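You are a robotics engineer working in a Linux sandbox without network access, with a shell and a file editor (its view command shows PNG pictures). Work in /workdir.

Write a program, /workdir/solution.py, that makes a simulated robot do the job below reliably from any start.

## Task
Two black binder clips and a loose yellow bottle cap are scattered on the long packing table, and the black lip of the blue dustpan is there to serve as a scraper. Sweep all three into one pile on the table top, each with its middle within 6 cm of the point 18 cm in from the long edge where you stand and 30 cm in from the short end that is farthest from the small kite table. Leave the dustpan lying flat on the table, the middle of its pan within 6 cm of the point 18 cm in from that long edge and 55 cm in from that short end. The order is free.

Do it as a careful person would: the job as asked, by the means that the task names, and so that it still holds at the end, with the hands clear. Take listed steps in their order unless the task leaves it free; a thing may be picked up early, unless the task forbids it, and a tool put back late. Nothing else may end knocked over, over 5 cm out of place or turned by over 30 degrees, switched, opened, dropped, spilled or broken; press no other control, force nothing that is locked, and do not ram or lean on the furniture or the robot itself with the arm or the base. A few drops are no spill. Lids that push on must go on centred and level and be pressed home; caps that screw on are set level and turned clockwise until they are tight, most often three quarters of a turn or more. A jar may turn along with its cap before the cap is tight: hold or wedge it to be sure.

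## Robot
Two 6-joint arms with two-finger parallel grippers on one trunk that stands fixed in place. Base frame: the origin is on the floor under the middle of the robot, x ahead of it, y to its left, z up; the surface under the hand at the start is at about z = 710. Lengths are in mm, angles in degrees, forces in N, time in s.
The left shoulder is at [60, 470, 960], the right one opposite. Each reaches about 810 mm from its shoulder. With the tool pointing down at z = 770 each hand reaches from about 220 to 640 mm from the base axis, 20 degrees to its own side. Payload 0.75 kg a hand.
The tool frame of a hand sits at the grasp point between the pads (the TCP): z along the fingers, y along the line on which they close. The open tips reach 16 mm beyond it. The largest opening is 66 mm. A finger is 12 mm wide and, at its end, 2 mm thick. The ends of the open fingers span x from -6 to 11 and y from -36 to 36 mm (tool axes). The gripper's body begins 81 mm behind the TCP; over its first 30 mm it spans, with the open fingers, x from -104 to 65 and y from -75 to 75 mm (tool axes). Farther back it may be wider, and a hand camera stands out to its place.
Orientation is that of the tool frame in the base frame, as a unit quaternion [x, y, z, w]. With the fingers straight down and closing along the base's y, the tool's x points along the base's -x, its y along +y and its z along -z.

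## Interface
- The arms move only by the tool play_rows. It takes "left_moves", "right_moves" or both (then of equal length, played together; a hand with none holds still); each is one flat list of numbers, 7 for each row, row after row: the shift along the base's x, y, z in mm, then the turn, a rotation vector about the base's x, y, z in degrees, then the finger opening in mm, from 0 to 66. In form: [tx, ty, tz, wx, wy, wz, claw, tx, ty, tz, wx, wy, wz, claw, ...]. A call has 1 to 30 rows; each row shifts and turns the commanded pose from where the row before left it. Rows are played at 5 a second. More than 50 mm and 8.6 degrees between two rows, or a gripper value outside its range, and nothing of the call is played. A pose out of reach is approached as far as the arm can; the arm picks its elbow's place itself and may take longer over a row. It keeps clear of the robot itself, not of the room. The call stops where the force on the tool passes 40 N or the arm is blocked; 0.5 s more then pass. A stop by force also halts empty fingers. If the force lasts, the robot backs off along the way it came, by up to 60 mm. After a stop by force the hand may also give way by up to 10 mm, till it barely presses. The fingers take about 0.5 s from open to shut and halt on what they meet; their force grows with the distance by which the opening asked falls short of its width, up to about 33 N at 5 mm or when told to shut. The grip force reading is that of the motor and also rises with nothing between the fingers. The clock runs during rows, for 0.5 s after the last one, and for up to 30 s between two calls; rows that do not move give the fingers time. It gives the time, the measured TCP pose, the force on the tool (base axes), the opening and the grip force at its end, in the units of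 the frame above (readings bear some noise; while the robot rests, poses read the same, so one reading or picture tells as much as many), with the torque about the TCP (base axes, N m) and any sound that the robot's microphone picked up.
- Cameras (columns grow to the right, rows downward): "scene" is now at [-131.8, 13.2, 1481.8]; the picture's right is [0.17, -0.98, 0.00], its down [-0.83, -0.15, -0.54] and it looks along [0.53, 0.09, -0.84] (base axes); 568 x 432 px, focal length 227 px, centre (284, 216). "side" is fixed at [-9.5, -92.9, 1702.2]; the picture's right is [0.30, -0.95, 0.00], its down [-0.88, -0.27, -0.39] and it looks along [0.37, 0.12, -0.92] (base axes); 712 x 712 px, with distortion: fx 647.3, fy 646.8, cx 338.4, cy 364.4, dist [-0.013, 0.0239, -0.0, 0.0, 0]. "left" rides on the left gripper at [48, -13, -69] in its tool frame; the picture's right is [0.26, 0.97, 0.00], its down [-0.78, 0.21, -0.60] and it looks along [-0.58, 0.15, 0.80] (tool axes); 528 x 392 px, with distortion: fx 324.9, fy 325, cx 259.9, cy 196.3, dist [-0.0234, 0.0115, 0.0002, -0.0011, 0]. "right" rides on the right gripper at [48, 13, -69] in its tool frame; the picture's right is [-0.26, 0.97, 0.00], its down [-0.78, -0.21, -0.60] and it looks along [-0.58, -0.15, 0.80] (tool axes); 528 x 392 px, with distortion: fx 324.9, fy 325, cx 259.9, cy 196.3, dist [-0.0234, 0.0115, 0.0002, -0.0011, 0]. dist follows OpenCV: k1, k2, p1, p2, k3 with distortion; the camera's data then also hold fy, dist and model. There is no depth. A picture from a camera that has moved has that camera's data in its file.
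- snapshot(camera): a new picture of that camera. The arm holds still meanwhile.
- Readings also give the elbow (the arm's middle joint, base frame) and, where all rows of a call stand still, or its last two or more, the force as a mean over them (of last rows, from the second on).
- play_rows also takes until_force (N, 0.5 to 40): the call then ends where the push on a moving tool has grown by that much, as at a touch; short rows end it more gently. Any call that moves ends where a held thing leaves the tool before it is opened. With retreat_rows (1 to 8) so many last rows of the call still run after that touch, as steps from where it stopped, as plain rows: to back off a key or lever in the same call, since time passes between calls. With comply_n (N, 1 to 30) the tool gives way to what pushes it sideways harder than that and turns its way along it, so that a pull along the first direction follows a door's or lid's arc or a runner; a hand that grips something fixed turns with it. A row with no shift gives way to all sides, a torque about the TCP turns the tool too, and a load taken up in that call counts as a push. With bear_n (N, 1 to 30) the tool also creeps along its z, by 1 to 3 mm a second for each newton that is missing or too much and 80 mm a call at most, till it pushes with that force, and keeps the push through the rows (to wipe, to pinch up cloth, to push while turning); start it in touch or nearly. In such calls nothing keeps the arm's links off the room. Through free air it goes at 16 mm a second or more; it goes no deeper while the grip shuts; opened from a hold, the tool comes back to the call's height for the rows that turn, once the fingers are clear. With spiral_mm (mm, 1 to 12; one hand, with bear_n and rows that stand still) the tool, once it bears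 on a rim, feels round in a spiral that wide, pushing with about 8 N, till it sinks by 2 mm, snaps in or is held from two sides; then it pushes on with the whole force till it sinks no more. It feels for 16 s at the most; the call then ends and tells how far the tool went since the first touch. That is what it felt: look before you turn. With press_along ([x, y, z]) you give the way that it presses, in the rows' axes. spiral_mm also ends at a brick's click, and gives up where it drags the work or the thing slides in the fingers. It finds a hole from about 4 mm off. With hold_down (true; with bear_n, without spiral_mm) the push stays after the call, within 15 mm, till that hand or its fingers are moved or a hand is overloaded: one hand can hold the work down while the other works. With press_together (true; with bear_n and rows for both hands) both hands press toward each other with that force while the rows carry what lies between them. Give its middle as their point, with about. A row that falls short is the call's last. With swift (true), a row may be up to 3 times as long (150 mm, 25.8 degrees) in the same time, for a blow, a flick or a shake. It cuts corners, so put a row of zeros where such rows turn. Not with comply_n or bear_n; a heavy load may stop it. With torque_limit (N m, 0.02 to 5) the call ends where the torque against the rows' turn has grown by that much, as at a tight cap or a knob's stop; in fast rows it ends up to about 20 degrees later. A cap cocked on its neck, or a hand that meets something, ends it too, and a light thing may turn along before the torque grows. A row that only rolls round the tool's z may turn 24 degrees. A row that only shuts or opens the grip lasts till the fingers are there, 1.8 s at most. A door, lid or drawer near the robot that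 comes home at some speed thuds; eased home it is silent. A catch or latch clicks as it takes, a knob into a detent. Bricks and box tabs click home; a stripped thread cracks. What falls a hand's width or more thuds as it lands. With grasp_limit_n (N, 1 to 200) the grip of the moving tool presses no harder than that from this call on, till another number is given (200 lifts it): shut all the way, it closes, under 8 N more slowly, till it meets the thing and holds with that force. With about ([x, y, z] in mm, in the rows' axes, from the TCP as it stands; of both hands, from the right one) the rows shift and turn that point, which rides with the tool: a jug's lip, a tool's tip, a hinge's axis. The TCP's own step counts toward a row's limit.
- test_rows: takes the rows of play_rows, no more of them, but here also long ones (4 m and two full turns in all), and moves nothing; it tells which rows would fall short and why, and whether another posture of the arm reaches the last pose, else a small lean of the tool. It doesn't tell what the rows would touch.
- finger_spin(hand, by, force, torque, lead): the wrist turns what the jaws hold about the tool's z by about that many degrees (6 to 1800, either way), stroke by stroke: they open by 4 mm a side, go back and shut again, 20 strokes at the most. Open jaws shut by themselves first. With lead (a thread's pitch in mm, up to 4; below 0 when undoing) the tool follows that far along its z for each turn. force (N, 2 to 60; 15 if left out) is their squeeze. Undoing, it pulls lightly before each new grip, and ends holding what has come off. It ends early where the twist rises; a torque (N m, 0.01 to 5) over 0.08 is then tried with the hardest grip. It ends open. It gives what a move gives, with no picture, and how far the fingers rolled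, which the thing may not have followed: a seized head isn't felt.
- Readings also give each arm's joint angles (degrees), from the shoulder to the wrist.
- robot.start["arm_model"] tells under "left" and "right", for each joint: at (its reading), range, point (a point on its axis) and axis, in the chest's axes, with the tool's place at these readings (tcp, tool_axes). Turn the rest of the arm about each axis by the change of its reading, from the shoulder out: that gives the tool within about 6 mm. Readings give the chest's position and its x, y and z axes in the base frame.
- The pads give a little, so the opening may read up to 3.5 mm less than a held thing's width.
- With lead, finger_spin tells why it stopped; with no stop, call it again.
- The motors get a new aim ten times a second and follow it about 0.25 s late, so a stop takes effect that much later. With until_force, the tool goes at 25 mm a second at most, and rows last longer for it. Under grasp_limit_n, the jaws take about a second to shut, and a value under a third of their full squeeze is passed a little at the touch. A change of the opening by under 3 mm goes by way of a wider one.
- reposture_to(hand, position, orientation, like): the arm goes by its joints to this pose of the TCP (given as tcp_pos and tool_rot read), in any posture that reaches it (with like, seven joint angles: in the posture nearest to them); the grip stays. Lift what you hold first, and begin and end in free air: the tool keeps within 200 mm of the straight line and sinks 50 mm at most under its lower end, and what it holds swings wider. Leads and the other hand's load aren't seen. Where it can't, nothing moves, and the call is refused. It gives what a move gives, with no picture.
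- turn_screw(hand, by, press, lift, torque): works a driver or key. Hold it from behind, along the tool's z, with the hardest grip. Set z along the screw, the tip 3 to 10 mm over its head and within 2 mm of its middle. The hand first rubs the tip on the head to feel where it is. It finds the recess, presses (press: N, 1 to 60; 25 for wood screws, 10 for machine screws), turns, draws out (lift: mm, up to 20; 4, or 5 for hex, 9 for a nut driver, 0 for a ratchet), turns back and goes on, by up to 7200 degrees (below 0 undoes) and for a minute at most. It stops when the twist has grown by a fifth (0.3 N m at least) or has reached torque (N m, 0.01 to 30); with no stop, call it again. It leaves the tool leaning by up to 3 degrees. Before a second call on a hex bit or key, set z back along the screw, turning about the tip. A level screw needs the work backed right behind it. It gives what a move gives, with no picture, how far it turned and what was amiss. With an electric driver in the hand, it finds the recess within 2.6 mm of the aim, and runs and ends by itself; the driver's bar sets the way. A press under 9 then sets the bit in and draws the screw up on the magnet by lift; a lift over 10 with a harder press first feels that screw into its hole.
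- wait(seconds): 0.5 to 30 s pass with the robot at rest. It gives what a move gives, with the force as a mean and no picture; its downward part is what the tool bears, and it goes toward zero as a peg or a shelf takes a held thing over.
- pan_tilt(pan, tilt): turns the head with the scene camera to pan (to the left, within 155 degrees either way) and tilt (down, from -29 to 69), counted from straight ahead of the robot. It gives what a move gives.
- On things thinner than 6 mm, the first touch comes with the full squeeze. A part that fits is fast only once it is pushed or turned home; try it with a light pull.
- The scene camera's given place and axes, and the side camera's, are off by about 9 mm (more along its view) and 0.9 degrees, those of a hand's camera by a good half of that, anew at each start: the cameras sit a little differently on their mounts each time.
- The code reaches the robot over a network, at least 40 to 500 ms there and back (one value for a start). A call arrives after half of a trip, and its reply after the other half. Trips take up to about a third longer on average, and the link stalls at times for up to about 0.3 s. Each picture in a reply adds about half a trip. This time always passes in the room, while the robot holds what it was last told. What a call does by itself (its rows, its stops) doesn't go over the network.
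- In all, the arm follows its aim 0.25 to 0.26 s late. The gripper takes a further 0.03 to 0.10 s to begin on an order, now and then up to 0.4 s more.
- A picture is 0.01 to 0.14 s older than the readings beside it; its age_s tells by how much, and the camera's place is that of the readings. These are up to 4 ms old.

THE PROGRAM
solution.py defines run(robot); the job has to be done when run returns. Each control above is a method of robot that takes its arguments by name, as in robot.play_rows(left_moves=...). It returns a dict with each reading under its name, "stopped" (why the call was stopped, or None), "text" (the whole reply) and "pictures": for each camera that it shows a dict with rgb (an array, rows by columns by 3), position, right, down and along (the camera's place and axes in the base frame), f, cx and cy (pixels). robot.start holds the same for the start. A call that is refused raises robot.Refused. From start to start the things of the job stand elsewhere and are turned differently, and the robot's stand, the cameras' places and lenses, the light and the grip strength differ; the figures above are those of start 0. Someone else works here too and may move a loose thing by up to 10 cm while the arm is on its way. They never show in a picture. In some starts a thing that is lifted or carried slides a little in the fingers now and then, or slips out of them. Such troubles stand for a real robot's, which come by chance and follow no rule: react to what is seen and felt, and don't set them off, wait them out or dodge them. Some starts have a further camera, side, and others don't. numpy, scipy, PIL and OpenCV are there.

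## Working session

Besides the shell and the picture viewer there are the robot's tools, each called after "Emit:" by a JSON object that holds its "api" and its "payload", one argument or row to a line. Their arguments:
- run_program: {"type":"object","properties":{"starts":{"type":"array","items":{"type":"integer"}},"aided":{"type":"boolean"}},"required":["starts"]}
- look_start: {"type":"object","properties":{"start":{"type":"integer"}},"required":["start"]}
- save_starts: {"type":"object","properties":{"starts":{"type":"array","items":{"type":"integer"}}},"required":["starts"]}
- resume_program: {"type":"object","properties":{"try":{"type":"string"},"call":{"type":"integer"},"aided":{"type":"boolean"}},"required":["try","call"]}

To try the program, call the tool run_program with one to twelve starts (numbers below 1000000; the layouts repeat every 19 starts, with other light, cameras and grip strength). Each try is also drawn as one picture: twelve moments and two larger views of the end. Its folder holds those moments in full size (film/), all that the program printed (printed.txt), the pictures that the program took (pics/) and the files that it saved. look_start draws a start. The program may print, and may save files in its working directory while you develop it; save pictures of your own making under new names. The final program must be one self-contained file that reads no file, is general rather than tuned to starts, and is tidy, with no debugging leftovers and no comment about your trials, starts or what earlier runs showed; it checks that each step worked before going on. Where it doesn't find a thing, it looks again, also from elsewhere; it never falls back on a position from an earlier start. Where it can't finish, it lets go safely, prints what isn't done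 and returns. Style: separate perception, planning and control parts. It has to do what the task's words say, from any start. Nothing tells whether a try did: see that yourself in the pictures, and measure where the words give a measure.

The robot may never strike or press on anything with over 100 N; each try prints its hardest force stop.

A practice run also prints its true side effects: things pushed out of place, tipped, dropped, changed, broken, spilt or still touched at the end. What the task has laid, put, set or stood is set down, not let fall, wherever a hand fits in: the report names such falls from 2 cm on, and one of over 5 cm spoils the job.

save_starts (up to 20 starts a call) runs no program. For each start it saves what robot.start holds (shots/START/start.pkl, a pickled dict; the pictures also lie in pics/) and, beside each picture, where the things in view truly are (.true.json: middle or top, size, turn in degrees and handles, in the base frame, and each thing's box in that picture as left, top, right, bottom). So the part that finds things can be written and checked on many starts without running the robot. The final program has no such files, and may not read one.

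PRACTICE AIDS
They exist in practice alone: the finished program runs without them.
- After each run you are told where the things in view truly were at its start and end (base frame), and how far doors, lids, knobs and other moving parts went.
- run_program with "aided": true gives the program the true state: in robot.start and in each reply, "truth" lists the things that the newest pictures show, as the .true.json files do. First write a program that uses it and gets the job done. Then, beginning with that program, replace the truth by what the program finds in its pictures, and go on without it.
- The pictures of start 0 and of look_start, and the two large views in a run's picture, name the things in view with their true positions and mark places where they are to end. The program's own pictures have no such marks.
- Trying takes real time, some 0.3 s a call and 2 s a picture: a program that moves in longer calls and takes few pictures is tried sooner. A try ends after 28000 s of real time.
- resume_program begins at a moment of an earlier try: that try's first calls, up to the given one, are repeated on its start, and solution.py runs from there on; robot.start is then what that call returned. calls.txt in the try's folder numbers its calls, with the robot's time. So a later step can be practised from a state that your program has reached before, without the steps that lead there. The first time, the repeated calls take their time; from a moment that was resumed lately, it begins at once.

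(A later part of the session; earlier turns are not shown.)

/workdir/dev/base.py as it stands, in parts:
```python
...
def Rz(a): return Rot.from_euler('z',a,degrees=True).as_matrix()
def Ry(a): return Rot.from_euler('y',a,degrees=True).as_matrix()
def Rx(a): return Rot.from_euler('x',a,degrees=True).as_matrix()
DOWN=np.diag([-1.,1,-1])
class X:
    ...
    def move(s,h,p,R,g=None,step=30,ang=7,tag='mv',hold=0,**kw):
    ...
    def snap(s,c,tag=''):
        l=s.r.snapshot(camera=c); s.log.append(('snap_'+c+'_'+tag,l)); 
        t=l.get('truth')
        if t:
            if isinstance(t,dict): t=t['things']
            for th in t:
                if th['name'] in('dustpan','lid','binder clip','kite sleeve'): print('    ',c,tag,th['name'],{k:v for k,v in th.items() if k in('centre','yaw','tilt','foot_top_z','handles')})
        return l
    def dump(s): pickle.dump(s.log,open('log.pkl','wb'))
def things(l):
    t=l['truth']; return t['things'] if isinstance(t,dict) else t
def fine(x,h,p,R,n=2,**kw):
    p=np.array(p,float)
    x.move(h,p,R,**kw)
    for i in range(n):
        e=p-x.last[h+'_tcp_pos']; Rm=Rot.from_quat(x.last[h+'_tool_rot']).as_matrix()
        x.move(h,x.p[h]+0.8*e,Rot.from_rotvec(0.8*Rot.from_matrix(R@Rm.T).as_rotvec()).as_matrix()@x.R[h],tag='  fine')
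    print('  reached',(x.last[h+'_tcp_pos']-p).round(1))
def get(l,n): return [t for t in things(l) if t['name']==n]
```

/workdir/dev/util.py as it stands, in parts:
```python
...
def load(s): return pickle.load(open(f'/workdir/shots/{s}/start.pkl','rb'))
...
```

```bash
cd /workdir; python3 -c "
import pickle
log=pickle.load(open('runs/003_start5/log.pkl','rb'))
for tag,l in log[5:12]:
    print(tag,[t for t in l['truth'] if t['name']=='dustpan'])
print(log[7][1].keys()); print(log[8][1].keys())
"
cat >> dev/base.py <<'EOF'
def panpose(t):
    c=np.array(t['centre']);hd=np.array(t['handles'][0]); from scipy.optimize import least_squares
    B=np.array([[a,b,d] for a in(-171.5,171.5) for b in(-122.5,122.5) for d in(-32,32)])
    def f(v):
        R=Rz(v[0])@Ry(v[1])@Rx(v[2]); z=(B@R.T)[:,2]
        return np.r_[R@[-118.5,0,17]+c-hd,(np.degrees(np.arccos(R[2,2]))-t['tilt'])*1.4,np.ptp(z)-np.diff(t['foot_top_z']),((v[0]-t['yaw']+180)%360-180)*1.4]
    r=min([least_squares(f,[t['yaw'],t['tilt'],s]) for s in(-3,3)],key=lambda r:r.cost); v=r.x
    R=Rz(v[0])@Ry(v[1])@Rx(v[2]); return R,c,r.cost
def panrep(x,h):
    t=get(x.last,'dustpan')
    if not t: return
    R,c,cost=panpose(t[0]); lips=np.array([[171.5,122.5,-32],[171.5,-122.5,-32]])@R.T+c
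    T=Rot.from_quat(x.last[h+'_tool_rot']).as_matrix(); p=np.array(x.last[h+'_tcp_pos'])
    lev=lambda v:np.degrees(np.arcsin(v[2])); az=lambda v:np.degrees(np.arctan2(-v[0],v[1]))
    print('#  tcp',p.round(),'toolyaw %.0f lean %.0f | pitch %.0f'%(az(T[:,1]),np.degrees(np.arctan2(-T[2,0],-T[2,2])),-lev(R[:,0])),'lipz',(lips[:,2]-710).round(),'lip',lips.mean(0)[:2].round(),'level read %.1f err %.1f'%(lev(T[:,1]),lev(R[:,1])-lev(T[:,1])),'yawerr %.1f'%((az(R[:,1])-az(T[:,1])+180)%360-180),'grip in pan',((p-c)@R+[0,0,32]).round(),'op',x.last[h+'_opening'],'c%.1f'%cost,[(t['centre'],t['tilt']) for t in things(x.last) if t['name'] in('lid','binder clip')] if getattr(x,'objs',0) else '')
EOF
cat dev/base.py > solution.py; cat >> solution.py <<'EOF'
def run(robot):
    x=X(robot); h='right'
    try:
        x.move('left',[350,450,950],Rz(-30)@DOWN)
        for lean in (0,35):
            print('# =====',lean)
            pan=get(x.snap('scene','a'),'dustpan')[0]
            H=np.array(pan['handles'][0]); yaw=pan['yaw']; R=Rz(yaw)@Ry(-lean)@DOWN; u=Rz(yaw)[:,0]
            H=H+10*u+[0,0,-4]
            x.move('right',H+[0,0,80],R)
            fine(x,'right',H,R,step=15,n=1); panrep(x,h)
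            x.move('right',x.p['right'],x.R['right'],g=0,hold=3); panrep(x,h)
            for dz in (80,160,240):
                x.move('right',H+[0,0,dz]+u*dz*dz/500,R,step=12,hold=1); panrep(x,h)
            x.snap('right','up')
            for p,yw in (((400,-200,1010),135),((400,-100,1010),170),((400,-100,1010),90),((330,0,1010),45),((330,0,1010),0),((380,-100,1010),-50),((380,-100,1010),-90),((400,-250,1010),0),(H+[0,0,250]+u*115,yaw)):
                x.move('right',p,Rz(yw)@Ry(-lean)@DOWN,step=20,ang=6,hold=1); panrep(x,h)
            for dz in (200,160,80,-8):
                x.move('right',H+[0,0,dz]+u*dz*dz/500,R,step=12,hold=1); panrep(x,h)
            x.move('right',x.p['right'],R,g=66,hold=3); panrep(x,h)
            x.move('right',H+[0,0,80],R)
    finally: x.dump()
    print('\n'*1500)
EOF
```

```text
  fine [{'name': 'dustpan', 'centre': [393.0, -301.0, 742.0], 'size': [343.0, 245.0, 64.0], 'yaw': 88.0, 'tilt': 0, 'foot_top_z': [710.0, 774.0], 'handles': [[388.0, -419.0, 759.0]]}]
mv [{'name': 'dustpan', 'centre': [393.0, -301.0, 742.0], 'size': [343.0, 245.0, 64.0], 'yaw': 88.0, 'tilt': 0, 'foot_top_z': [710.0, 774.0], 'handles': [[388.0, -419.0, 759.0]]}]
snap_right_shut [{'name': 'dustpan', 'centre': [393.0, -301.0, 742.0], 'size': [343.0, 245.0, 64.0], 'yaw': 88.0, 'tilt': 0, 'foot_top_z': [710.0, 774.0], 'handles': [[388.0, -419.0, 759.0]]}]
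mv [{'name': 'dustpan', 'centre': [382.0, -307.0, 785.0], 'size': [343.0, 245.0, 64.0], 'yaw': 88.0, 'tilt': 14, 'foot_top_z': [710.0, 860.0], 'handles': [[379.0, -418.0, 831.0]]}]
snap_left_up [{'name': 'dustpan', 'centre': [382.0, -307.0, 785.0], 'size': [343.0, 245.0, 64.0], 'yaw': 88.0, 'tilt': 14, 'foot_top_z': [710.0, 860.0], 'handles': [[379.0, -418.0, 831.0]]}]
mv [{'name': 'dustpan', 'centre': [383.0, -322.0, 846.0], 'size': [343.0, 245.0, 64.0], 'yaw': 90.0, 'tilt': 37, 'foot_top_z': [710.0, 982.0], 'handles': [[385.0, -406.0, 931.0]]}]
snap_left_up [{'name': 'dustpan', 'centre': [383.0, -322.0, 846.0], 'size': [343.0, 245.0, 64.0], 'yaw': 90.0, 'tilt': 37, 'foot_top_z': [710.0, 982.0], 'handles': [[385.0, -406.0, 931.0]]}]
dict_keys(['stopped', 'text', 'taken', 'truth', 'pictures'])
dict_keys(['stopped', 'text', 'clock', 'left_tcp_pos', 'left_tool_rot', 'left_force', 'left_mean force', 'left_ft_torque', 'left_opening', 'left_grasp_force', 'left_joint angles', 'left_elbow', 'right_tcp_pos', 'right_tool_rot', 'right_force', 'right_mean force', 'right_ft_torque', 'right_opening', 'right_grasp_force', 'right_joint angles', 'right_elbow', "right joints allow a turn about the tool's z of", 'chest position', 'chest axes', 'head pan, tilt', 'truth', 'pictures'])
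```

Emit:
{"api": "run_program", "payload": {
  "starts": [5,11,24],
  "aided": true
}}

```text
start 5: the program ran to its end; ended at 108 s after 49 calls; force stops 0; side effects: none; picture: runs/004_start5/film.png
truly, at the start (base frame, mm): binder clip middle [340.0, 313.0, 718.0], turned -51.0 degrees; packing table front top [350.0, -310.0, 710.0], turned -90.0 degrees; binder clip middle [509.0, 136.0, 718.0], turned 68.0 degrees; lid middle [320.0, 30.0, 717.0], turned -90.0 degrees; dustpan middle [393.0, -301.0, 742.0], turned 88.0 degrees
truly, at the end (base frame, mm): binder clip middle [340.0, 313.0, 718.0], turned -51.0 degrees; packing table front top [350.0, -310.0, 710.0], turned -90.0 degrees; binder clip middle [509.0, 136.0, 718.0], turned 68.0 degrees; lid middle [420.0, 119.0, 717.0], turned -125.0 degrees; dustpan middle [362.0, -323.0, 742.0], turned 97.0 degrees
[ 356. -169.] level read 0.6 err -0.5 yawerr -2.2 grip in pan [-106.   -4.   44.] op 22.2 c0.2 
mv t 104.9 cmd [ 386. -412.  747.] err [ -7.4 -13.7   9.6] [ 0.7  1.2 10.4] F [-8.9, 1.5, 7.1] T [0.31, -0.06, 0.08] op 22.1 20.9 q [-11.9, 31.2, 0.0, 121.5, 44.4, 51.2, -144.8] None []
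#  tcp [ 378. -426.  757.] toolyaw 97 lean 36 | pitch 0 lipz [-0. -0.] lip [ 341. -153.] level read 1.2 err -1.2 yawerr -0.6 grip in pan [-104.   -4.   47.] op 22.1 c0.2 
mv t 106.6 cmd [ 386. -412.  747.] err [ -7.4 -13.6   8.9] [ 0.8  1.3 10.5] F [-9.8, 2.4, 5.2] T [-0.06, -0.05, -0.12] op 65.7 0.1 q [-11.9, 31.4, 0.0, 121.4, 44.4, 51.2, -144.9] None []
#  tcp [ 378. -426.  756.] toolyaw 97 lean 36 | pitch 0 lipz [-0. -0.] lip [ 341. -153.] level read 1.2 err -1.2 yawerr -0.6 grip in pan [-104.   -4.   46.] op 65.7 c0.2 
mv t 107.9 cmd [ 386. -412.  835.] err [-10.3 -13.2  -3.4] [ 1.1  2.8 10.4] F [-2.1, 0.7, -9.1] T [-0.14, -0.28, -0.21] op 65.7 0.1 q [-11.9, 19.1, 0.0, 121.4, 38.2, 61.7, -133.6] None []

start 11: the program ran to its end; ended at 105 s after 49 calls; force stops 0; side effects: none; picture: runs/004_start11/film.png
truly, at the start (base frame, mm): binder clip middle [442.0, 304.0, 718.0], turned -114.0 degrees; packing table front top [350.0, -360.0, 710.0], turned -90.0 degrees; binder clip middle [511.0, 4.0, 718.0], turned -143.0 degrees; lid middle [320.0, -20.0, 717.0], turned -90.0 degrees; dustpan middle [410.0, -368.0, 742.0], turned 90.0 degrees
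truly, at the end (base frame, mm): binder clip middle [442.0, 304.0, 718.0], turned -114.0 degrees; packing table front top [350.0, -360.0, 710.0], turned -90.0 degrees; binder clip middle [511.0, 4.0, 718.0], turned -143.0 degrees; lid middle [320.0, -20.0, 717.0], turned -90.0 degrees; dustpan middle [363.0, -282.0, 742.0], turned 94.0 degrees
] lip [ 355. -127.] level read 0.8 err -0.8 yawerr 0.1 grip in pan [-113.    5.   44.] op 21.6 c0.2 
mv t 101.4 cmd [ 368. -379.  747.] err [ -5.  -14.3   9.7] [ 0.9  1.3 11.1] F [-7.6, -0.1, 10.7] T [0.18, 0.31, 0.15] op 21.6 33.1 q [-7.2, 29.1, 0.0, 127.3, 52.0, 46.5, -145.2] None []
#  tcp [ 363. -393.  757.] toolyaw 94 lean 36 | pitch 0 lipz [-0.  0.] lip [ 352. -111.] level read 1.3 err -1.3 yawerr -0.5 grip in pan [-111.    7.   47.] op 21.6 c0.3 
mv t 104.0 cmd [ 368. -379.  747.] err [ -4.7 -14.2   9.8] [ 1.   0.9 11.4] F [0.7, -0.1, 1.2] T [0.01, 0.08, 0.08] op 66.2 0.0 q [-7.2, 29.1, 0.0, 127.3, 52.1, 46.5, -145.7] None []
#  tcp [ 364. -393.  757.] toolyaw 94 lean 36 | pitch 0 lipz [-0.  0.] lip [ 352. -111.] level read 1.0 err -1.0 yawerr -0.8 grip in pan [-111.    6.   47.] op 66.2 c0.3 
mv t 105.2 cmd [ 368. -379.  835.] err [ -7.5 -14.2  -3.7] [ 1.1  2.7 10.7] F [-2.0, 1.2, -9.7] T [-0.18, -0.26, -0.24] op 66.2 0.1 q [-7.2, 15.8, 0.0, 127.3, 43.3, 56.2, -131.2] None []

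start 24: the program ran to its end; ended at 103 s after 49 calls; force stops 0; side effects: none; picture: runs/004_start24/film.png
truly, at the start (base frame, mm): binder clip middle [340.0, 313.0, 718.0], turned -51.0 degrees; packing table front top [350.0, -310.0, 710.0], turned -90.0 degrees; binder clip middle [509.0, 136.0, 718.0], turned 68.0 degrees; lid middle [320.0, 30.0, 717.0], turned -90.0 degrees; dustpan middle [393.0, -301.0, 742.0], turned 88.0 degrees
truly, at the end (base frame, mm): binder clip middle [340.0, 313.0, 718.0], turned -51.0 degrees; packing table front top [350.0, -310.0, 710.0], turned -90.0 degrees; binder clip middle [509.0, 136.0, 718.0], turned 68.0 degrees; lid middle [320.0, 30.0, 717.0], turned -90.0 degrees; dustpan middle [365.0, -317.0, 742.0], turned 98.0 degrees
. -1.] lip [ 349. -162.] level read 1.0 err 0.9 yawerr -0.2 grip in pan [-109.   -4.   46.] op 21.7 c0.7 
mv t 100.3 cmd [ 389. -407.  747.] err [ -6.1 -15.6  10.3] [ 0.8  1.2 10.3] F [-8.8, 0.5, 8.9] T [0.36, -0.03, 0.24] op 22.0 31.0 q [-11.3, 31.5, 0.0, 120.7, 44.6, 51.4, -144.1] None []
#  tcp [ 382. -422.  757.] toolyaw 97 lean 36 | pitch -0 lipz [-0.  0.] lip [ 343. -147.] level read 1.1 err -1.2 yawerr 0.2 grip in pan [-107.   -4.   47.] op 22.0 c0.5 
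mv t 101.9 cmd [ 389. -407.  747.] err [ -6.5 -15.8   7.4] [0.7 1.7 9.9] F [-3.5, -0.6, 4.9] T [0.3, 0.18, 0.13] op 65.8 0.0 q [-11.2, 31.9, 0.0, 120.7, 44.6, 51.1, -143.6] None []
#  tcp [ 382. -423.  754.] toolyaw 97 lean 36 | pitch -0 lipz [-0.  0.] lip [ 343. -147.] level read 1.7 err -1.7 yawerr 0.5 grip in pan [-107.   -3.   44.] op 65.8 c0.5 
mv t 103.1 cmd [ 389. -407.  835.] err [ -9.8 -15.2  -3.2] [1.  2.6 9.7] F [5.0, -0.2, -8.2] T [-0.12, -0.25, -0.2] op 65.8 0.1 q [-11.4, 19.2, 0.0, 121.1, 38.7, 61.2, -132.9] None []
```

```bash
cd /workdir/runs/; for d in $(ls -d * | tail -3); do echo $d; grep -m1 " op 2" $d/printed.txt | grep -o "op [0-9. ]*"; grep "^#" $d/printed.txt | sed 's/lip \[[^]]*\]//; s/grip in pan/g/; s/toolyaw/y/; s/level read/lv/'; done
```

```text
004_start11
op 21.8 33.3 
# ===== 0
#  tcp [ 410. -477.  757.] y 90 lean 0 | pitch -0 lipz [0. 0.]  lv 0.2 err -0.2 yawerr -7.2 g [-201.  -54.   47.] op 65.8 c0.1 
#  tcp [ 410. -477.  757.] y 90 lean 0 | pitch -0 lipz [0. 0.]  lv 0.2 err -0.2 yawerr -7.2 g [-201.  -53.   47.] op 0.0 c0.1 
#  tcp [ 401. -465.  828.] y 90 lean 1 | pitch -0 lipz [0. 0.]  lv 2.9 err -2.9 yawerr -7.4 g [-190.  -43.  118.] op 0.0 c0.1 
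#  tcp [ 405. -427.  907.] y 90 lean 1 | pitch -0 lipz [0. 0.]  lv 2.8 err -2.8 yawerr -7.2 g [-152.  -42.  197.] op 0.0 c0.1 
#  tcp [ 408. -364.  987.] y 90 lean 0 | pitch -0 lipz [0. 0.]  lv 2.8 err -2.8 yawerr -7.2 g [-88. -38. 277.] op 0.0 c0.1 
#  tcp [ 399. -203. 1013.] y 135 lean 1 | pitch -0 lipz [0. 0.]  lv 1.6 err -1.6 yawerr -51.7 g [ 70.  -8. 303.] op 0.0 c0.1 
#  tcp [ 400. -102. 1013.] y 169 lean 1 | pitch -0 lipz [0. 0.]  lv 1.4 err -1.4 yawerr -86.5 g [170.   3. 303.] op 0.0 c0.1 
#  tcp [ 401.  -99. 1005.] y 90 lean -0 | pitch -0 lipz [0. 0.]  lv 1.6 err -1.6 yawerr -7.5 g [173.   3. 295.] op 0.0 c0.1 
#  tcp [ 331.   -2. 1012.] y 45 lean 0 | pitch -0 lipz [0. 0.]  lv 0.4 err -0.4 yawerr 37.7 g [261.  84. 302.] op 0.0 c0.1 
#  tcp [ 331.   -0. 1011.] y 0 lean 0 | pitch -0 lipz [0. 0.]  lv -0.1 err 0.1 yawerr 82.6 g [262.  85. 301.] op 0.0 c0.1 
#  tcp [381. -98. 997.] y -50 lean 1 | pitch -0 lipz [0. 0.]  lv -2.3 err 2.3 yawerr 132.4 g [172.  23. 287.] op 0.0 c0.1 
#  tcp [380. -99. 998.] y -90 lean 3 | pitch -0 lipz [0. 0.]  lv -1.1 err 1.1 yawerr 172.5 g [170.  23. 288.] op 0.0 c0.1 
#  tcp [ 401. -247. 1004.] y -0 lean -1 | pitch -0 lipz [0. 0.]  lv -0.7 err 0.7 yawerr 82.9 g [ 26. -16. 294.] op 0.0 c0.1 
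#  tcp [ 412. -361. 1002.] y 90 lean 0 | pitch -0 lipz [0. 0.]  lv 2.4 err -2.4 yawerr -7.0 g [-86. -41. 292.] op 0.0 c0.1 
#  tcp [ 410. -396.  958.] y 90 lean 0 | pitch -0 lipz [0. 0.]  lv 1.8 err -1.8 yawerr -7.2 g [-120.  -44.  249.] op 0.0 c0.1 
#  tcp [ 410. -425.  925.] y 90 lean 1 | pitch -0 lipz [0. 0.]  lv 0.6 err -0.6 yawerr -7.2 g [-149.  -47.  215.] op 0.0 c0.1 
#  tcp [ 410. -464.  845.] y 90 lean 1 | pitch -0 lipz [0. 0.]  lv 0.7 err -0.7 yawerr -7.0 g [-188.  -52.  135.] op 0.0 c0.1 
#  tcp [ 411. -476.  757.] y 90 lean 1 | pitch -0 lipz [0. 0.]  lv 0.7 err -0.7 yawerr -7.3 g [-200.  -54.   47.] op 0.0 c0.1 
#  tcp [ 410. -476.  757.] y 90 lean 1 | pitch -0 lipz [0. 0.]  lv 0.8 err -0.8 yawerr -7.5 g [-200.  -54.   47.] op 66.2 c0.1 
# ===== 35
#  tcp [ 369. -380.  757.] y 83 lean 35 | pitch -0 lipz [0. 0.]  lv -0.2 err 0.2 yawerr -0.1 g [-110.   -1.   47.] op 66.2 c0.1 
#  tcp [ 369. -380.  756.] y 83 lean 35 | pitch 0 lipz [ 0. -0.]  lv -0.1 err 0.1 yawerr 1.1 g [-110.    7.   46.] op 21.8 c0.0 
#  tcp [ 362. -368.  831.] y 83 lean 35 | pitch 16 lipz [ 3. -1.]  lv 2.6 err -1.8 yawerr 0.1 g [-113.    5.   44.] op 21.6 c0.3 
#  tcp [ 369. -330.  909.] y 83 lean 35 | pitch 35 lipz [ 5. -0.]  lv 2.8 err -1.7 yawerr 1.1 g [-114.    4.   40.] op 21.6 c0.0 
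#  tcp [ 382. -267.  985.] y 83 lean 34 | pitch 59 lipz [18.  8.]  lv 2.8 err -0.6 yawerr 2.1 g [-112.    3.   38.] op 21.6 c0.1 
#  tcp [ 400. -202. 1012.] y 135 lean 36 | pitch 57 lipz [44. 46.]  lv 1.7 err -2.2 yawerr 2.0 g [-110.   -0.   39.] op 21.6 c0.1 
#  tcp [ 402. -115. 1011.] y 165 lean 36 | pitch 59 lipz [36. 40.]  lv 1.7 err -2.7 yawerr 1.8 g [-110.   -5.   39.] op 21.6 c0.3 
#  tcp [ 403. -114.  995.] y 86 lean 34 | pitch 63 lipz [21.  9.]  lv 2.5 err 0.3 yawerr 1.5 g [-112.    2.   40.] op 21.6 c0.0 
#  tcp [ 329.  -17. 1008.] y 41 lean 34 | pitch 65 lipz [18. 19.]  lv -0.0 err -0.1 yawerr 2.5 g [-116.    7.   43.] op 21.6 c0.1 
#  tcp [ 329.  -15. 1008.] y -4 lean 35 | pitch 66 lipz [12. 20.]  lv -0.7 err -1.1 yawerr 0.3 g [-120.    7.   39.] op 21.6 c0.0 
#  tcp [ 379. -112. 1011.] y -54 lean 36 | pitch 64 lipz [13. 30.]  lv -0.8 err -3.0 yawerr 1.0 g [-121.    3.   36.] op 21.6 c0.1 
#  tcp [ 379. -114. 1011.] y -78 lean 36 | pitch 64 lipz [16. 32.]  lv -0.3 err -3.5 yawerr 1.1 g [-120.    0.   36.] op 21.6 c0.1 
#  tcp [ 400. -264. 1004.] y 11 lean 34 | pitch 66 lipz [10. 10.]  lv -0.8 err 0.7 yawerr 0.3 g [-120.    5.   42.] op 21.6 c0.3 
#  tcp [ 378. -281. 1007.] y 94 lean 35 | pitch 65 lipz [24. 20.]  lv 1.7 err -0.9 yawerr 1.4 g [-114.    2.   38.] op 21.6 c0.2 
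#  tcp [ 376. -315.  965.] y 94 lean 36 | pitch 55 lipz [-0. -0.]  lv 0.7 err -0.7 yawerr 0.9 g [-114.    3.   39.] op 21.6 c0.7 
#  tcp [ 373. -343.  924.] y 94 lean 36 | pitch 40 lipz [-0. -0.]  lv 0.8 err -0.8 yawerr 0.8 g [-115.    4.   41.] op 21.6 c0.2 
#  tcp [ 369. -381.  844.] y 94 lean 36 | pitch 19 lipz [-0. -0.]  lv 0.8 err -0.8 yawerr 0.1 g [-113.    5.   44.] op 21.6 c0.2 
#  tcp [ 363. -393.  757.] y 94 lean 36 | pitch 0 lipz [-0.  0.]  lv 1.3 err -1.3 yawerr -0.5 g [-111.    7.   47.] op 21.6 c0.3 
#  tcp [ 364. -393.  757.] y 94 lean 36 | pitch 0 lipz [-0.  0.]  lv 1.0 err -1.0 yawerr -0.8 g [-111.    6.   47.] op 66.2 c0.3 
004_start24
op 21.4 31.2 
# ===== 0
#  tcp [ 389. -409.  757.] y 88 lean 0 | pitch 0 lipz [-0.  0.]  lv -0.1 err 0.1 yawerr -0.1 g [-108.   -1.   47.] op 65.7 c0.2 
#  tcp [ 388. -408.  756.] y 88 lean 0 | pitch 0 lipz [-0.  0.]  lv -0.1 err 0.1 yawerr -0.2 g [-107.    0.   46.] op 21.4 c0.2 
#  tcp [ 381. -397.  830.] y 88 lean -0 | pitch 14 lipz [ 7. -0.]  lv 3.2 err -1.6 yawerr 0.1 g [-108.   -0.   49.] op 21.4 c0.7 
#  tcp [ 386. -358.  908.] y 88 lean -0 | pitch 32 lipz [13. -0.]  lv 3.6 err -0.5 yawerr -0.8 g [-110.    1.   50.] op 21.4 c0.1 
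#  tcp [ 392. -294.  992.] y 88 lean -0 | pitch 58 lipz [19.  9.]  lv 2.6 err -0.2 yawerr -1.6 g [-115.    2.   48.] op 21.4 c0.2 
#  tcp [ 400. -202. 1014.] y 134 lean 1 | pitch 57 lipz [44. 31.]  lv 2.0 err 1.1 yawerr -1.2 g [-115.   -1.   49.] op 21.4 c0.2 
#  tcp [ 402. -102. 1010.] y 170 lean 1 | pitch 57 lipz [43. 26.]  lv 2.0 err 1.9 yawerr -1.8 g [-116.   -2.   47.] op 21.4 c0.2 
#  tcp [ 401.  -98. 1002.] y 90 lean -1 | pitch 61 lipz [21. 14.]  lv 2.6 err -1.1 yawerr -1.9 g [-116.    2.   47.] op 21.4 c0.1 
#  tcp [ 333.   -0. 1010.] y 45 lean -1 | pitch 59 lipz [25. 32.]  lv 0.8 err -2.5 yawerr -2.5 g [-118.    4.   46.] op 21.4 c0.1 
#  tcp [3.310e+02 1.000e+00 1.004e+03] y 0 lean -0 | pitch 57 lipz [20. 33.]  lv -0.7 err -2.2 yawerr -3.0 g [-119.    4.   43.] op 21.4 c0.3 
#  tcp [382. -97. 992.] y -50 lean 1 | pitch 58 lipz [ 8. 19.]  lv -2.1 err -0.4 yawerr -2.4 g [-120.   -0.   40.] op 21.4 c0.5 
#  tcp [381. -99. 996.] y -90 lean 3 | pitch 58 lipz [18. 17.]  lv -0.7 err 0.9 yawerr -2.3 g [-119.   -3.   41.] op 21.4 c0.2 
#  tcp [ 400. -248. 1002.] y 0 lean -1 | pitch 66 lipz [ 3. 16.]  lv -0.7 err -2.4 yawerr -2.4 g [-119.    4.   42.] op 21.4 c0.2 
#  tcp [ 395. -291. 1000.] y 88 lean -1 | pitch 68 lipz [12.  0.]  lv 2.9 err -0.3 yawerr -1.0 g [-116.    2.   46.] op 21.4 c0.3 
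#  tcp [ 392. -327.  957.] y 87 lean 0 | pitch 48 lipz [1. 2.]  lv 2.4 err -2.8 yawerr -3.0 g [-113.    1.   49.] op 22.0 c0.3 
#  tcp [ 392. -356.  923.] y 88 lean 0 | pitch 38 lipz [4. 0.]  lv 1.5 err -0.8 yawerr -1.9 g [-112.    1.   48.] op 21.3 c0.5 
#  tcp [ 389. -393.  846.] y 88 lean 1 | pitch 19 lipz [-0. -0.]  lv 1.0 err -1.0 yawerr -0.5 g [-109.   -0.   48.] op 21.7 c0.2 
#  tcp [ 389. -406.  759.] y 88 lean 1 | pitch 1 lipz [-1. -1.]  lv 1.1 err -1.1 yawerr -0.4 g [-107.   -1.   47.] op 21.7 c0.8 
#  tcp [ 389. -406.  759.] y 88 lean 1 | pitch 0 lipz [ 0. -0.]  lv 1.1 err -1.1 yawerr -0.4 g [-107.   -0.   49.] op 65.8 c0.3 
# ===== 35
#  tcp [ 391. -407.  757.] y 87 lean 35 | pitch 0 lipz [ 0. -0.]  lv -0.1 err 0.1 yawerr 0.1 g [-108.   -3.   47.] op 65.8 c0.3 
#  tcp [ 391. -407.  756.] y 87 lean 35 | pitch 0 lipz [-0.  0.]  lv -0.1 err 0.1 yawerr -0.3 g [-108.   -4.   46.] op 21.7 c0.1 
#  tcp [ 383. -394.  832.] y 88 lean 36 | pitch 14 lipz [17. -0.]  lv 2.6 err 1.3 yawerr 1.3 g [-109.   -4.   46.] op 21.7 c0.1 
#  tcp [ 387. -356.  909.] y 88 lean 35 | pitch 33 lipz [18. -0.]  lv 3.0 err 1.3 yawerr 1.3 g [-110.   -3.   44.] op 21.7 c0.3 
#  tcp [ 394. -293.  987.] y 88 lean 35 | pitch 58 lipz [25.  6.]  lv 3.3 err 1.3 yawerr 0.6 g [-111.   -2.   40.] op 21.7 c0.5 
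#  tcp [ 401. -201. 1013.] y 135 lean 36 | pitch 58 lipz [54. 33.]  lv 2.1 err 2.9 yawerr -0.3 g [-111.   -1.   41.] op 21.7 c0.6 
#  tcp [ 403. -113. 1011.] y 164 lean 36 | pitch 59 lipz [49. 28.]  lv 1.2 err 3.6 yawerr -1.5 g [-111.   -1.   40.] op 21.7 c0.8 
#  tcp [ 402. -116.  995.] y 86 lean 34 | pitch 63 lipz [20.  6.]  lv 2.8 err 0.4 yawerr 0.7 g [-112.   -1.   41.] op 21.7 c0.3 
#  tcp [ 329.  -18. 1009.] y 40 lean 34 | pitch 61 lipz [32. 36.]  lv 0.4 err -1.2 yawerr -1.8 g [-110.    3.   37.] op 21.7 c0.8 
#  tcp [ 327.  -17. 1009.] y -5 lean 35 | pitch 59 lipz [42. 46.]  lv -0.5 err -0.4 yawerr -1.5 g [-108.    1.   32.] op 21.7 c0.0 
#  tcp [ 378. -114. 1013.] y -54 lean 36 | pitch 57 lipz [50. 52.]  lv -0.5 err 0.1 yawerr -0.0 g [-107.   -2.   32.] op 21.7 c0.7 
#  tcp [ 379. -115. 1012.] y -80 lean 36 | pitch 59 lipz [51. 43.]  lv -0.0 err 2.0 yawerr -2.6 g [-106.   -1.   34.] op 21.7 c0.0 
#  tcp [ 398. -265. 1003.] y 9 lean 33 | pitch 66 lipz [20. 25.]  lv -0.3 err -0.9 yawerr -1.7 g [-110.    2.   34.] op 21.7 c0.0 
#  tcp [ 390. -309. 1007.] y 97 lean 35 | pitch 66 lipz [34. 14.]  lv 2.0 err 2.6 yawerr 0.2 g [-112.   -2.   38.] op 21.7 c0.1 
#  tcp [ 391. -344.  966.] y 97 lean 36 | pitch 55 lipz [4. 1.]  lv 0.8 err 0.1 yawerr -1.5 g [-111.   -3.   40.] op 21.6 c0.2 
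#  tcp [ 390. -372.  925.] y 97 lean 35 | pitch 39 lipz [9. 0.]  lv 0.9 err 1.1 yawerr -1.5 g [-110.   -4.   42.] op 21.8 c0.2 
#  tcp [ 387. -410.  845.] y 97 lean 36 | pitch 18 lipz [ 8. -1.]  lv 1.0 err 0.9 yawerr -0.2 g [-109.   -4.   46.] op 21.7 c0.7 
#  tcp [ 382. -422.  757.] y 97 lean 36 | pitch -0 lipz [-0.  0.]  lv 1.1 err -1.2 yawerr 0.2 g [-107.   -4.   47.] op 22.0 c0.5 
#  tcp [ 382. -423.  754.] y 97 lean 36 | pitch -0 lipz [-0.  0.]  lv 1.7 err -1.7 yawerr 0.5 g [-107.   -3.   44.] op 65.8 c0.5 
004_start5
op 21.7 20.5 
# ===== 0
#  tcp [ 388. -410.  757.] y 88 lean 0 | pitch 0 lipz [-0.  0.]  lv 0.3 err -0.3 yawerr -0.2 g [-109.    0.   47.] op 65.9 c0.2 
#  tcp [ 388. -409.  756.] y 88 lean 0 | pitch 0 lipz [ 0. -0.]  lv 0.3 err -0.3 yawerr -0.5 g [-108.   -1.   46.] op 21.7 c0.3 
#  tcp [ 380. -399.  829.] y 88 lean 0 | pitch 15 lipz [ 3. -1.]  lv 3.1 err -2.3 yawerr 0.4 g [-109.   -0.   48.] op 21.7 c0.8 
#  tcp [ 385. -361.  907.] y 88 lean -0 | pitch 32 lipz [ 9. -1.]  lv 3.3 err -1.0 yawerr -0.5 g [-111.    1.   49.] op 21.7 c0.3 
#  tcp [ 389. -296.  991.] y 88 lean -0 | pitch 62 lipz [9. 0.]  lv 2.4 err -0.2 yawerr -1.3 g [-116.    2.   47.] op 21.7 c0.1 
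#  tcp [ 398. -203. 1012.] y 135 lean 1 | pitch 69 lipz [20.  8.]  lv 1.8 err 1.0 yawerr -0.9 g [-120.   -1.   48.] op 21.7 c0.1 
#  tcp [ 399. -102. 1011.] y 169 lean 1 | pitch 67 lipz [23.  6.]  lv 1.8 err 2.0 yawerr -2.6 g [-120.   -3.   47.] op 21.7 c0.3 
#  tcp [ 399.  -99. 1005.] y 90 lean -1 | pitch 71 lipz [7. 2.]  lv 2.4 err -1.2 yawerr -1.6 g [-120.    3.   46.] op 21.7 c0.3 
#  tcp [ 3.29e+02 -1.00e+00  1.01e+03] y 45 lean -0 | pitch 69 lipz [ 6. 15.]  lv 0.7 err -2.7 yawerr -2.7 g [-121.    4.   44.] op 21.7 c0.7 
#  tcp [ 3.30e+02 -1.00e+00  1.01e+03] y 0 lean -0 | pitch 67 lipz [ 7. 18.]  lv -0.3 err -2.3 yawerr -3.1 g [-123.    3.   41.] op 21.7 c0.1 
#  tcp [379. -97. 995.] y -50 lean 1 | pitch 67 lipz [-0. -0.]  lv -2.0 err 2.0 yawerr -3.4 g [-122.    0.   39.] op 21.9 c0.3 
#  tcp [ 379. -100.  999.] y -89 lean 3 | pitch 67 lipz [3. 1.]  lv -0.9 err 1.4 yawerr -2.7 g [-123.   -3.   40.] op 22.0 c0.1 
#  tcp [ 400. -249. 1003.] y -0 lean -1 | pitch 69 lipz [0. 9.]  lv -0.6 err -1.5 yawerr -2.3 g [-122.    4.   42.] op 22.0 c0.1 
#  tcp [ 393. -293. 1003.] y 88 lean -0 | pitch 74 lipz [0. 0.]  lv 2.3 err -2.3 yawerr -2.5 g [-119.    1.   46.] op 22.0 c0.4 
#  tcp [ 391. -329.  966.] y 88 lean 0 | pitch 53 lipz [0. 0.]  lv 0.7 err -0.7 yawerr -3.8 g [-111.    2.   48.] op 22.0 c0.5 
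#  tcp [ 389. -358.  926.] y 88 lean 0 | pitch 40 lipz [-0. -0.]  lv 0.8 err -0.8 yawerr -3.1 g [-109.    1.   48.] op 21.9 c0.4 
#  tcp [ 388. -396.  845.] y 88 lean 0 | pitch 19 lipz [-1. -1.]  lv 1.0 err -1.0 yawerr -1.0 g [-107.    0.   48.] op 21.9 c0.4 
#  tcp [ 386. -408.  757.] y 88 lean 1 | pitch -0 lipz [0. 0.]  lv 1.1 err -1.1 yawerr -0.8 g [-105.   -1.   47.] op 21.9 c0.2 
#  tcp [ 386. -408.  757.] y 88 lean 0 | pitch -0 lipz [0. 0.]  lv 1.1 err -1.1 yawerr -0.8 g [-105.   -0.   47.] op 65.8 c0.2 
# ===== 35
#  tcp [ 384. -412.  756.] y 87 lean 35 | pitch -0 lipz [0. 0.]  lv 0.6 err -0.6 yawerr 0.2 g [-110.    2.   46.] op 65.8 c0.2 
#  tcp [ 384. -413.  755.] y 87 lean 35 | pitch -0 lipz [0. 0.]  lv 0.4 err -0.4 yawerr -0.4 g [-110.   -4.   45.] op 21.9 c0.5 
#  tcp [ 377. -400.  831.] y 88 lean 36 | pitch 15 lipz [12.  0.]  lv 2.8 err -0.0 yawerr 1.6 g [-110.   -4.   45.] op 21.7 c0.1 
#  tcp [ 383. -362.  910.] y 88 lean 35 | pitch 33 lipz [17.  0.]  lv 3.0 err 0.9 yawerr 1.8 g [-111.   -4.   43.] op 21.7 c0.3 
#  tcp [ 389. -298.  988.] y 88 lean 35 | pitch 61 lipz [21. -0.]  lv 3.2 err 1.7 yawerr 0.1 g [-112.   -2.   39.] op 21.7 c0.1 
#  tcp [ 399. -203. 1014.] y 135 lean 36 | pitch 65 lipz [41. 21.]  lv 1.9 err 2.8 yawerr 0.1 g [-112.   -2.   38.] op 21.7 c0.5 
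#  tcp [ 402. -112. 1010.] y 165 lean 36 | pitch 66 lipz [37. 17.]  lv 1.1 err 3.6 yawerr -0.8 g [-111.   -2.   37.] op 21.7 c0.4 
#  tcp [ 400. -114.  996.] y 86 lean 34 | pitch 68 lipz [15.  1.]  lv 2.7 err 0.4 yawerr 0.3 g [-113.   -1.   39.] op 21.7 c0.3 
#  tcp [ 328.  -17. 1009.] y 41 lean 34 | pitch 66 lipz [25. 30.]  lv 0.2 err -1.4 yawerr -1.3 g [-111.    3.   35.] op 21.7 c0.0 
#  tcp [ 326.  -15. 1009.] y -4 lean 35 | pitch 64 lipz [33. 36.]  lv -0.3 err -0.3 yawerr -1.9 g [-108.    1.   30.] op 21.7 c0.0 
#  tcp [ 377. -113. 1012.] y -54 lean 36 | pitch 63 lipz [41. 38.]  lv -0.5 err 1.3 yawerr -1.9 g [-107.   -2.   31.] op 21.7 c0.2 
#  tcp [ 377. -113. 1012.] y -79 lean 36 | pitch 65 lipz [41. 34.]  lv -0.1 err 1.8 yawerr -1.6 g [-106.   -1.   32.] op 21.7 c0.1 
#  tcp [ 397. -263. 1004.] y 10 lean 33 | pitch 76 lipz [ 8. 14.]  lv -0.5 err -0.9 yawerr -1.6 g [-113.    2.   31.] op 21.7 c0.0 
#  tcp [ 386. -312. 1010.] y 97 lean 35 | pitch 76 lipz [23.  4.]  lv 1.5 err 2.8 yawerr -0.2 g [-115.   -2.   36.] op 21.7 c0.3 
#  tcp [ 387. -346.  968.] y 97 lean 36 | pitch 58 lipz [-0. -0.]  lv 0.5 err -0.5 yawerr -2.4 g [-108.   -4.   39.] op 22.4 c0.4 
#  tcp [ 385. -376.  926.] y 97 lean 35 | pitch 41 lipz [-1. -1.]  lv 0.7 err -0.7 yawerr -3.6 g [-108.   -4.   42.] op 22.5 c0.6 
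#  tcp [ 383. -414.  846.] y 97 lean 35 | pitch 20 lipz [1. 0.]  lv 0.6 err -0.5 yawerr -2.2 g [-106.   -4.   44.] op 22.2 c0.2 
#  tcp [ 378. -426.  757.] y 97 lean 36 | pitch 0 lipz [-0. -0.]  lv 1.2 err -1.2 yawerr -0.6 g [-104.   -4.   47.] op 22.1 c0.2 
#  tcp [ 378. -426.  756.] y 97 lean 36 | pitch 0 lipz [-0. -0.]  lv 1.2 err -1.2 yawerr -0.6 g [-104.   -4.   46.] op 65.7 c0.2 
```

```bash
cd /workdir; cat dev/base.py > solution.py; cat >> solution.py <<'EOF'
def run(robot):
    np.set_printoptions(suppress=True)
    x=X(robot); h='right'; x.objs=1
    G=np.array([-248.,0,47])
    def pose(lip,yaw,pitch,rho,dz=0):
        return np.r_[lip,710+dz]+Rz(yaw)@Ry(pitch)@G, Rz(yaw)@Ry(pitch-rho)@DOWN
    def go(*a,**k): x.move(h,*pose(*a),hold=1,**k); panrep(x,h)
    try:
        x.move('left',[300,450,950],Rz(-50)@DOWN)
        pan=get(x.snap('scene','a'),'dustpan')[0]
        H=np.array(pan['handles'][0]); yaw=pan['yaw']; R=Rz(yaw)@DOWN; u=Rz(yaw)[:,0]
        H=H+42*u+[0,0,-4]
        lip=H[:2]+248*u[:2]
        x.move('right',H+[0,0,80],R)
        fine(x,'right',H,R,step=15,n=1); panrep(x,h)
        x.move('right',x.p['right'],x.R['right'],g=0,hold=3); panrep(x,h)
        go(lip,yaw,15,30,step=10); x.snap('right','30');go(lip,yaw,30,60,step=10); x.snap('right','60'); go(lip,yaw,30,66,60,step=10); x.snap('right','up'); x.snap('scene','up')
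        print('# push cap')
        go((300,-15),70,30,66,50); go((300,-15),70,25,50,step=10)
        go((340,50),70,25,50,step=12);go((385,110),70,25,50,step=12);x.snap('left','p');x.snap('scene','p'); go((375,90),70,25,50,step=12)
        go((375,90),70,45,66,60)
        print('# drag clip over sleeves')
        go((560,150),15,45,66,60); x.snap('left','p');x.snap('scene','p')
        go((560,150),15,40,50,step=10); 
        go((500,145),15,40,50,step=12);x.snap('left','p');x.snap('scene','p'); go((440,140),15,40,50,step=12);go((460,140),15,40,50,step=12)
        go((460,140),15,45,66,60)
        print('# push over sleeves')
        go((460,150),70,35,66,60);go((490,160),80,35,66,60);go((490,160),80,25,50,step=10);go((490,240),80,25,60,step=12);x.snap('left','p');x.snap('scene','p')
        print('# drag back')
        go((490,150),80,25,60,step=12);x.snap('left','p');x.snap('scene','p')
        go((490,150),80,35,66,60)
        print('# kite')
        go((550,-150),0,35,66,60);go((550,-150),0,25,50);go((680,-150),0,25,50,step=12);x.snap('scene','p');go((550,-150),0,25,50,step=12);x.snap('scene','p')
    finally: x.dump()
    print('.'*1500)
EOF
```

```text
(no output)
```

Emit:
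{"api": "run_program", "payload": {
  "starts": [5],
  "aided": true
}}

```text
start 5: the program ran to its end; ended at 67 s after 47 calls; force stops 0; side effects: none; picture: runs/005_start5/film.png
truly, at the start (base frame, mm): binder clip middle [340.0, 313.0, 718.0], turned -51.0 degrees; packing table front top [350.0, -310.0, 710.0], turned -90.0 degrees; binder clip middle [509.0, 136.0, 718.0], turned 68.0 degrees; lid middle [320.0, 30.0, 717.0], turned -90.0 degrees; dustpan middle [393.0, -301.0, 742.0], turned 88.0 degrees
truly, at the end (base frame, mm): binder clip middle [340.0, 313.0, 718.0], turned -51.0 degrees; packing table front top [350.0, -310.0, 710.0], turned -90.0 degrees; binder clip middle [509.0, 136.0, 718.0], turned 68.0 degrees; lid middle [320.0, 30.0, 717.0], turned -90.0 degrees; dustpan middle [381.0, -291.0, 742.0], turned 89.0 degrees
], 'yaw': 89.0, 'tilt': 0, 'foot_top_z': [710.0, 774.0], 'handles': [[379.0, -409.0, 759.0]]}
mv t 66.6 cmd [ 345. -150.  857.] err [-33.9 -78.6 -65.8] [-1.5 16.4 13. ] F [9.3, 8.3, -7.6] T [-0.25, 0.3, -0.1] op 0.2 15.0 q [46.4, 16.8, 0.0, 126.6, -8.9, 29.5, 40.8] None []
#  tcp [ 311. -229.  792.] toolyaw 13 lean 9 | pitch 0 lipz [-0. -0.] lip [ 384. -120.] level read 0.4 err -0.4 yawerr 76.0 grip in pan [61. 71. 82.] op 0.2 c0.1 [([340.0, 313.0, 718.0], 0), ([509.0, 136.0, 718.0], 0), ([320.0, 30.0, 717.0], 0)]
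     scene p binder clip {'centre': [340.0, 313.0, 718.0], 'yaw': -51.0, 'tilt': 0, 'foot_top_z': [710.0, 727.0]}
     scene p binder clip {'centre': [509.0, 136.0, 718.0], 'yaw': 68.0, 'tilt': 0, 'foot_top_z': [710.0, 727.0]}
     scene p lid {'centre': [320.0, 30.0, 717.0], 'yaw': -90.0, 'tilt': 0, 'foot_top_z': [710.0, 724.0]}
     scene p dustpan {'centre': [381.0, -291.0, 742.0], 'yaw': 89.0, 'tilt': 0, 'foot_top_z': [710.0, 774.0], 'handles': [[379.0, -409.0, 759.0]]}
............................................................................................................................................................................................................................................................................................................................................................................................................................................................................................................................................................................................................................................................................................................................................................................................................................................................................................................................................................................................................................................................................................................................................................................................................................................................................................................................................................................................................................................................................................................................................................
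```

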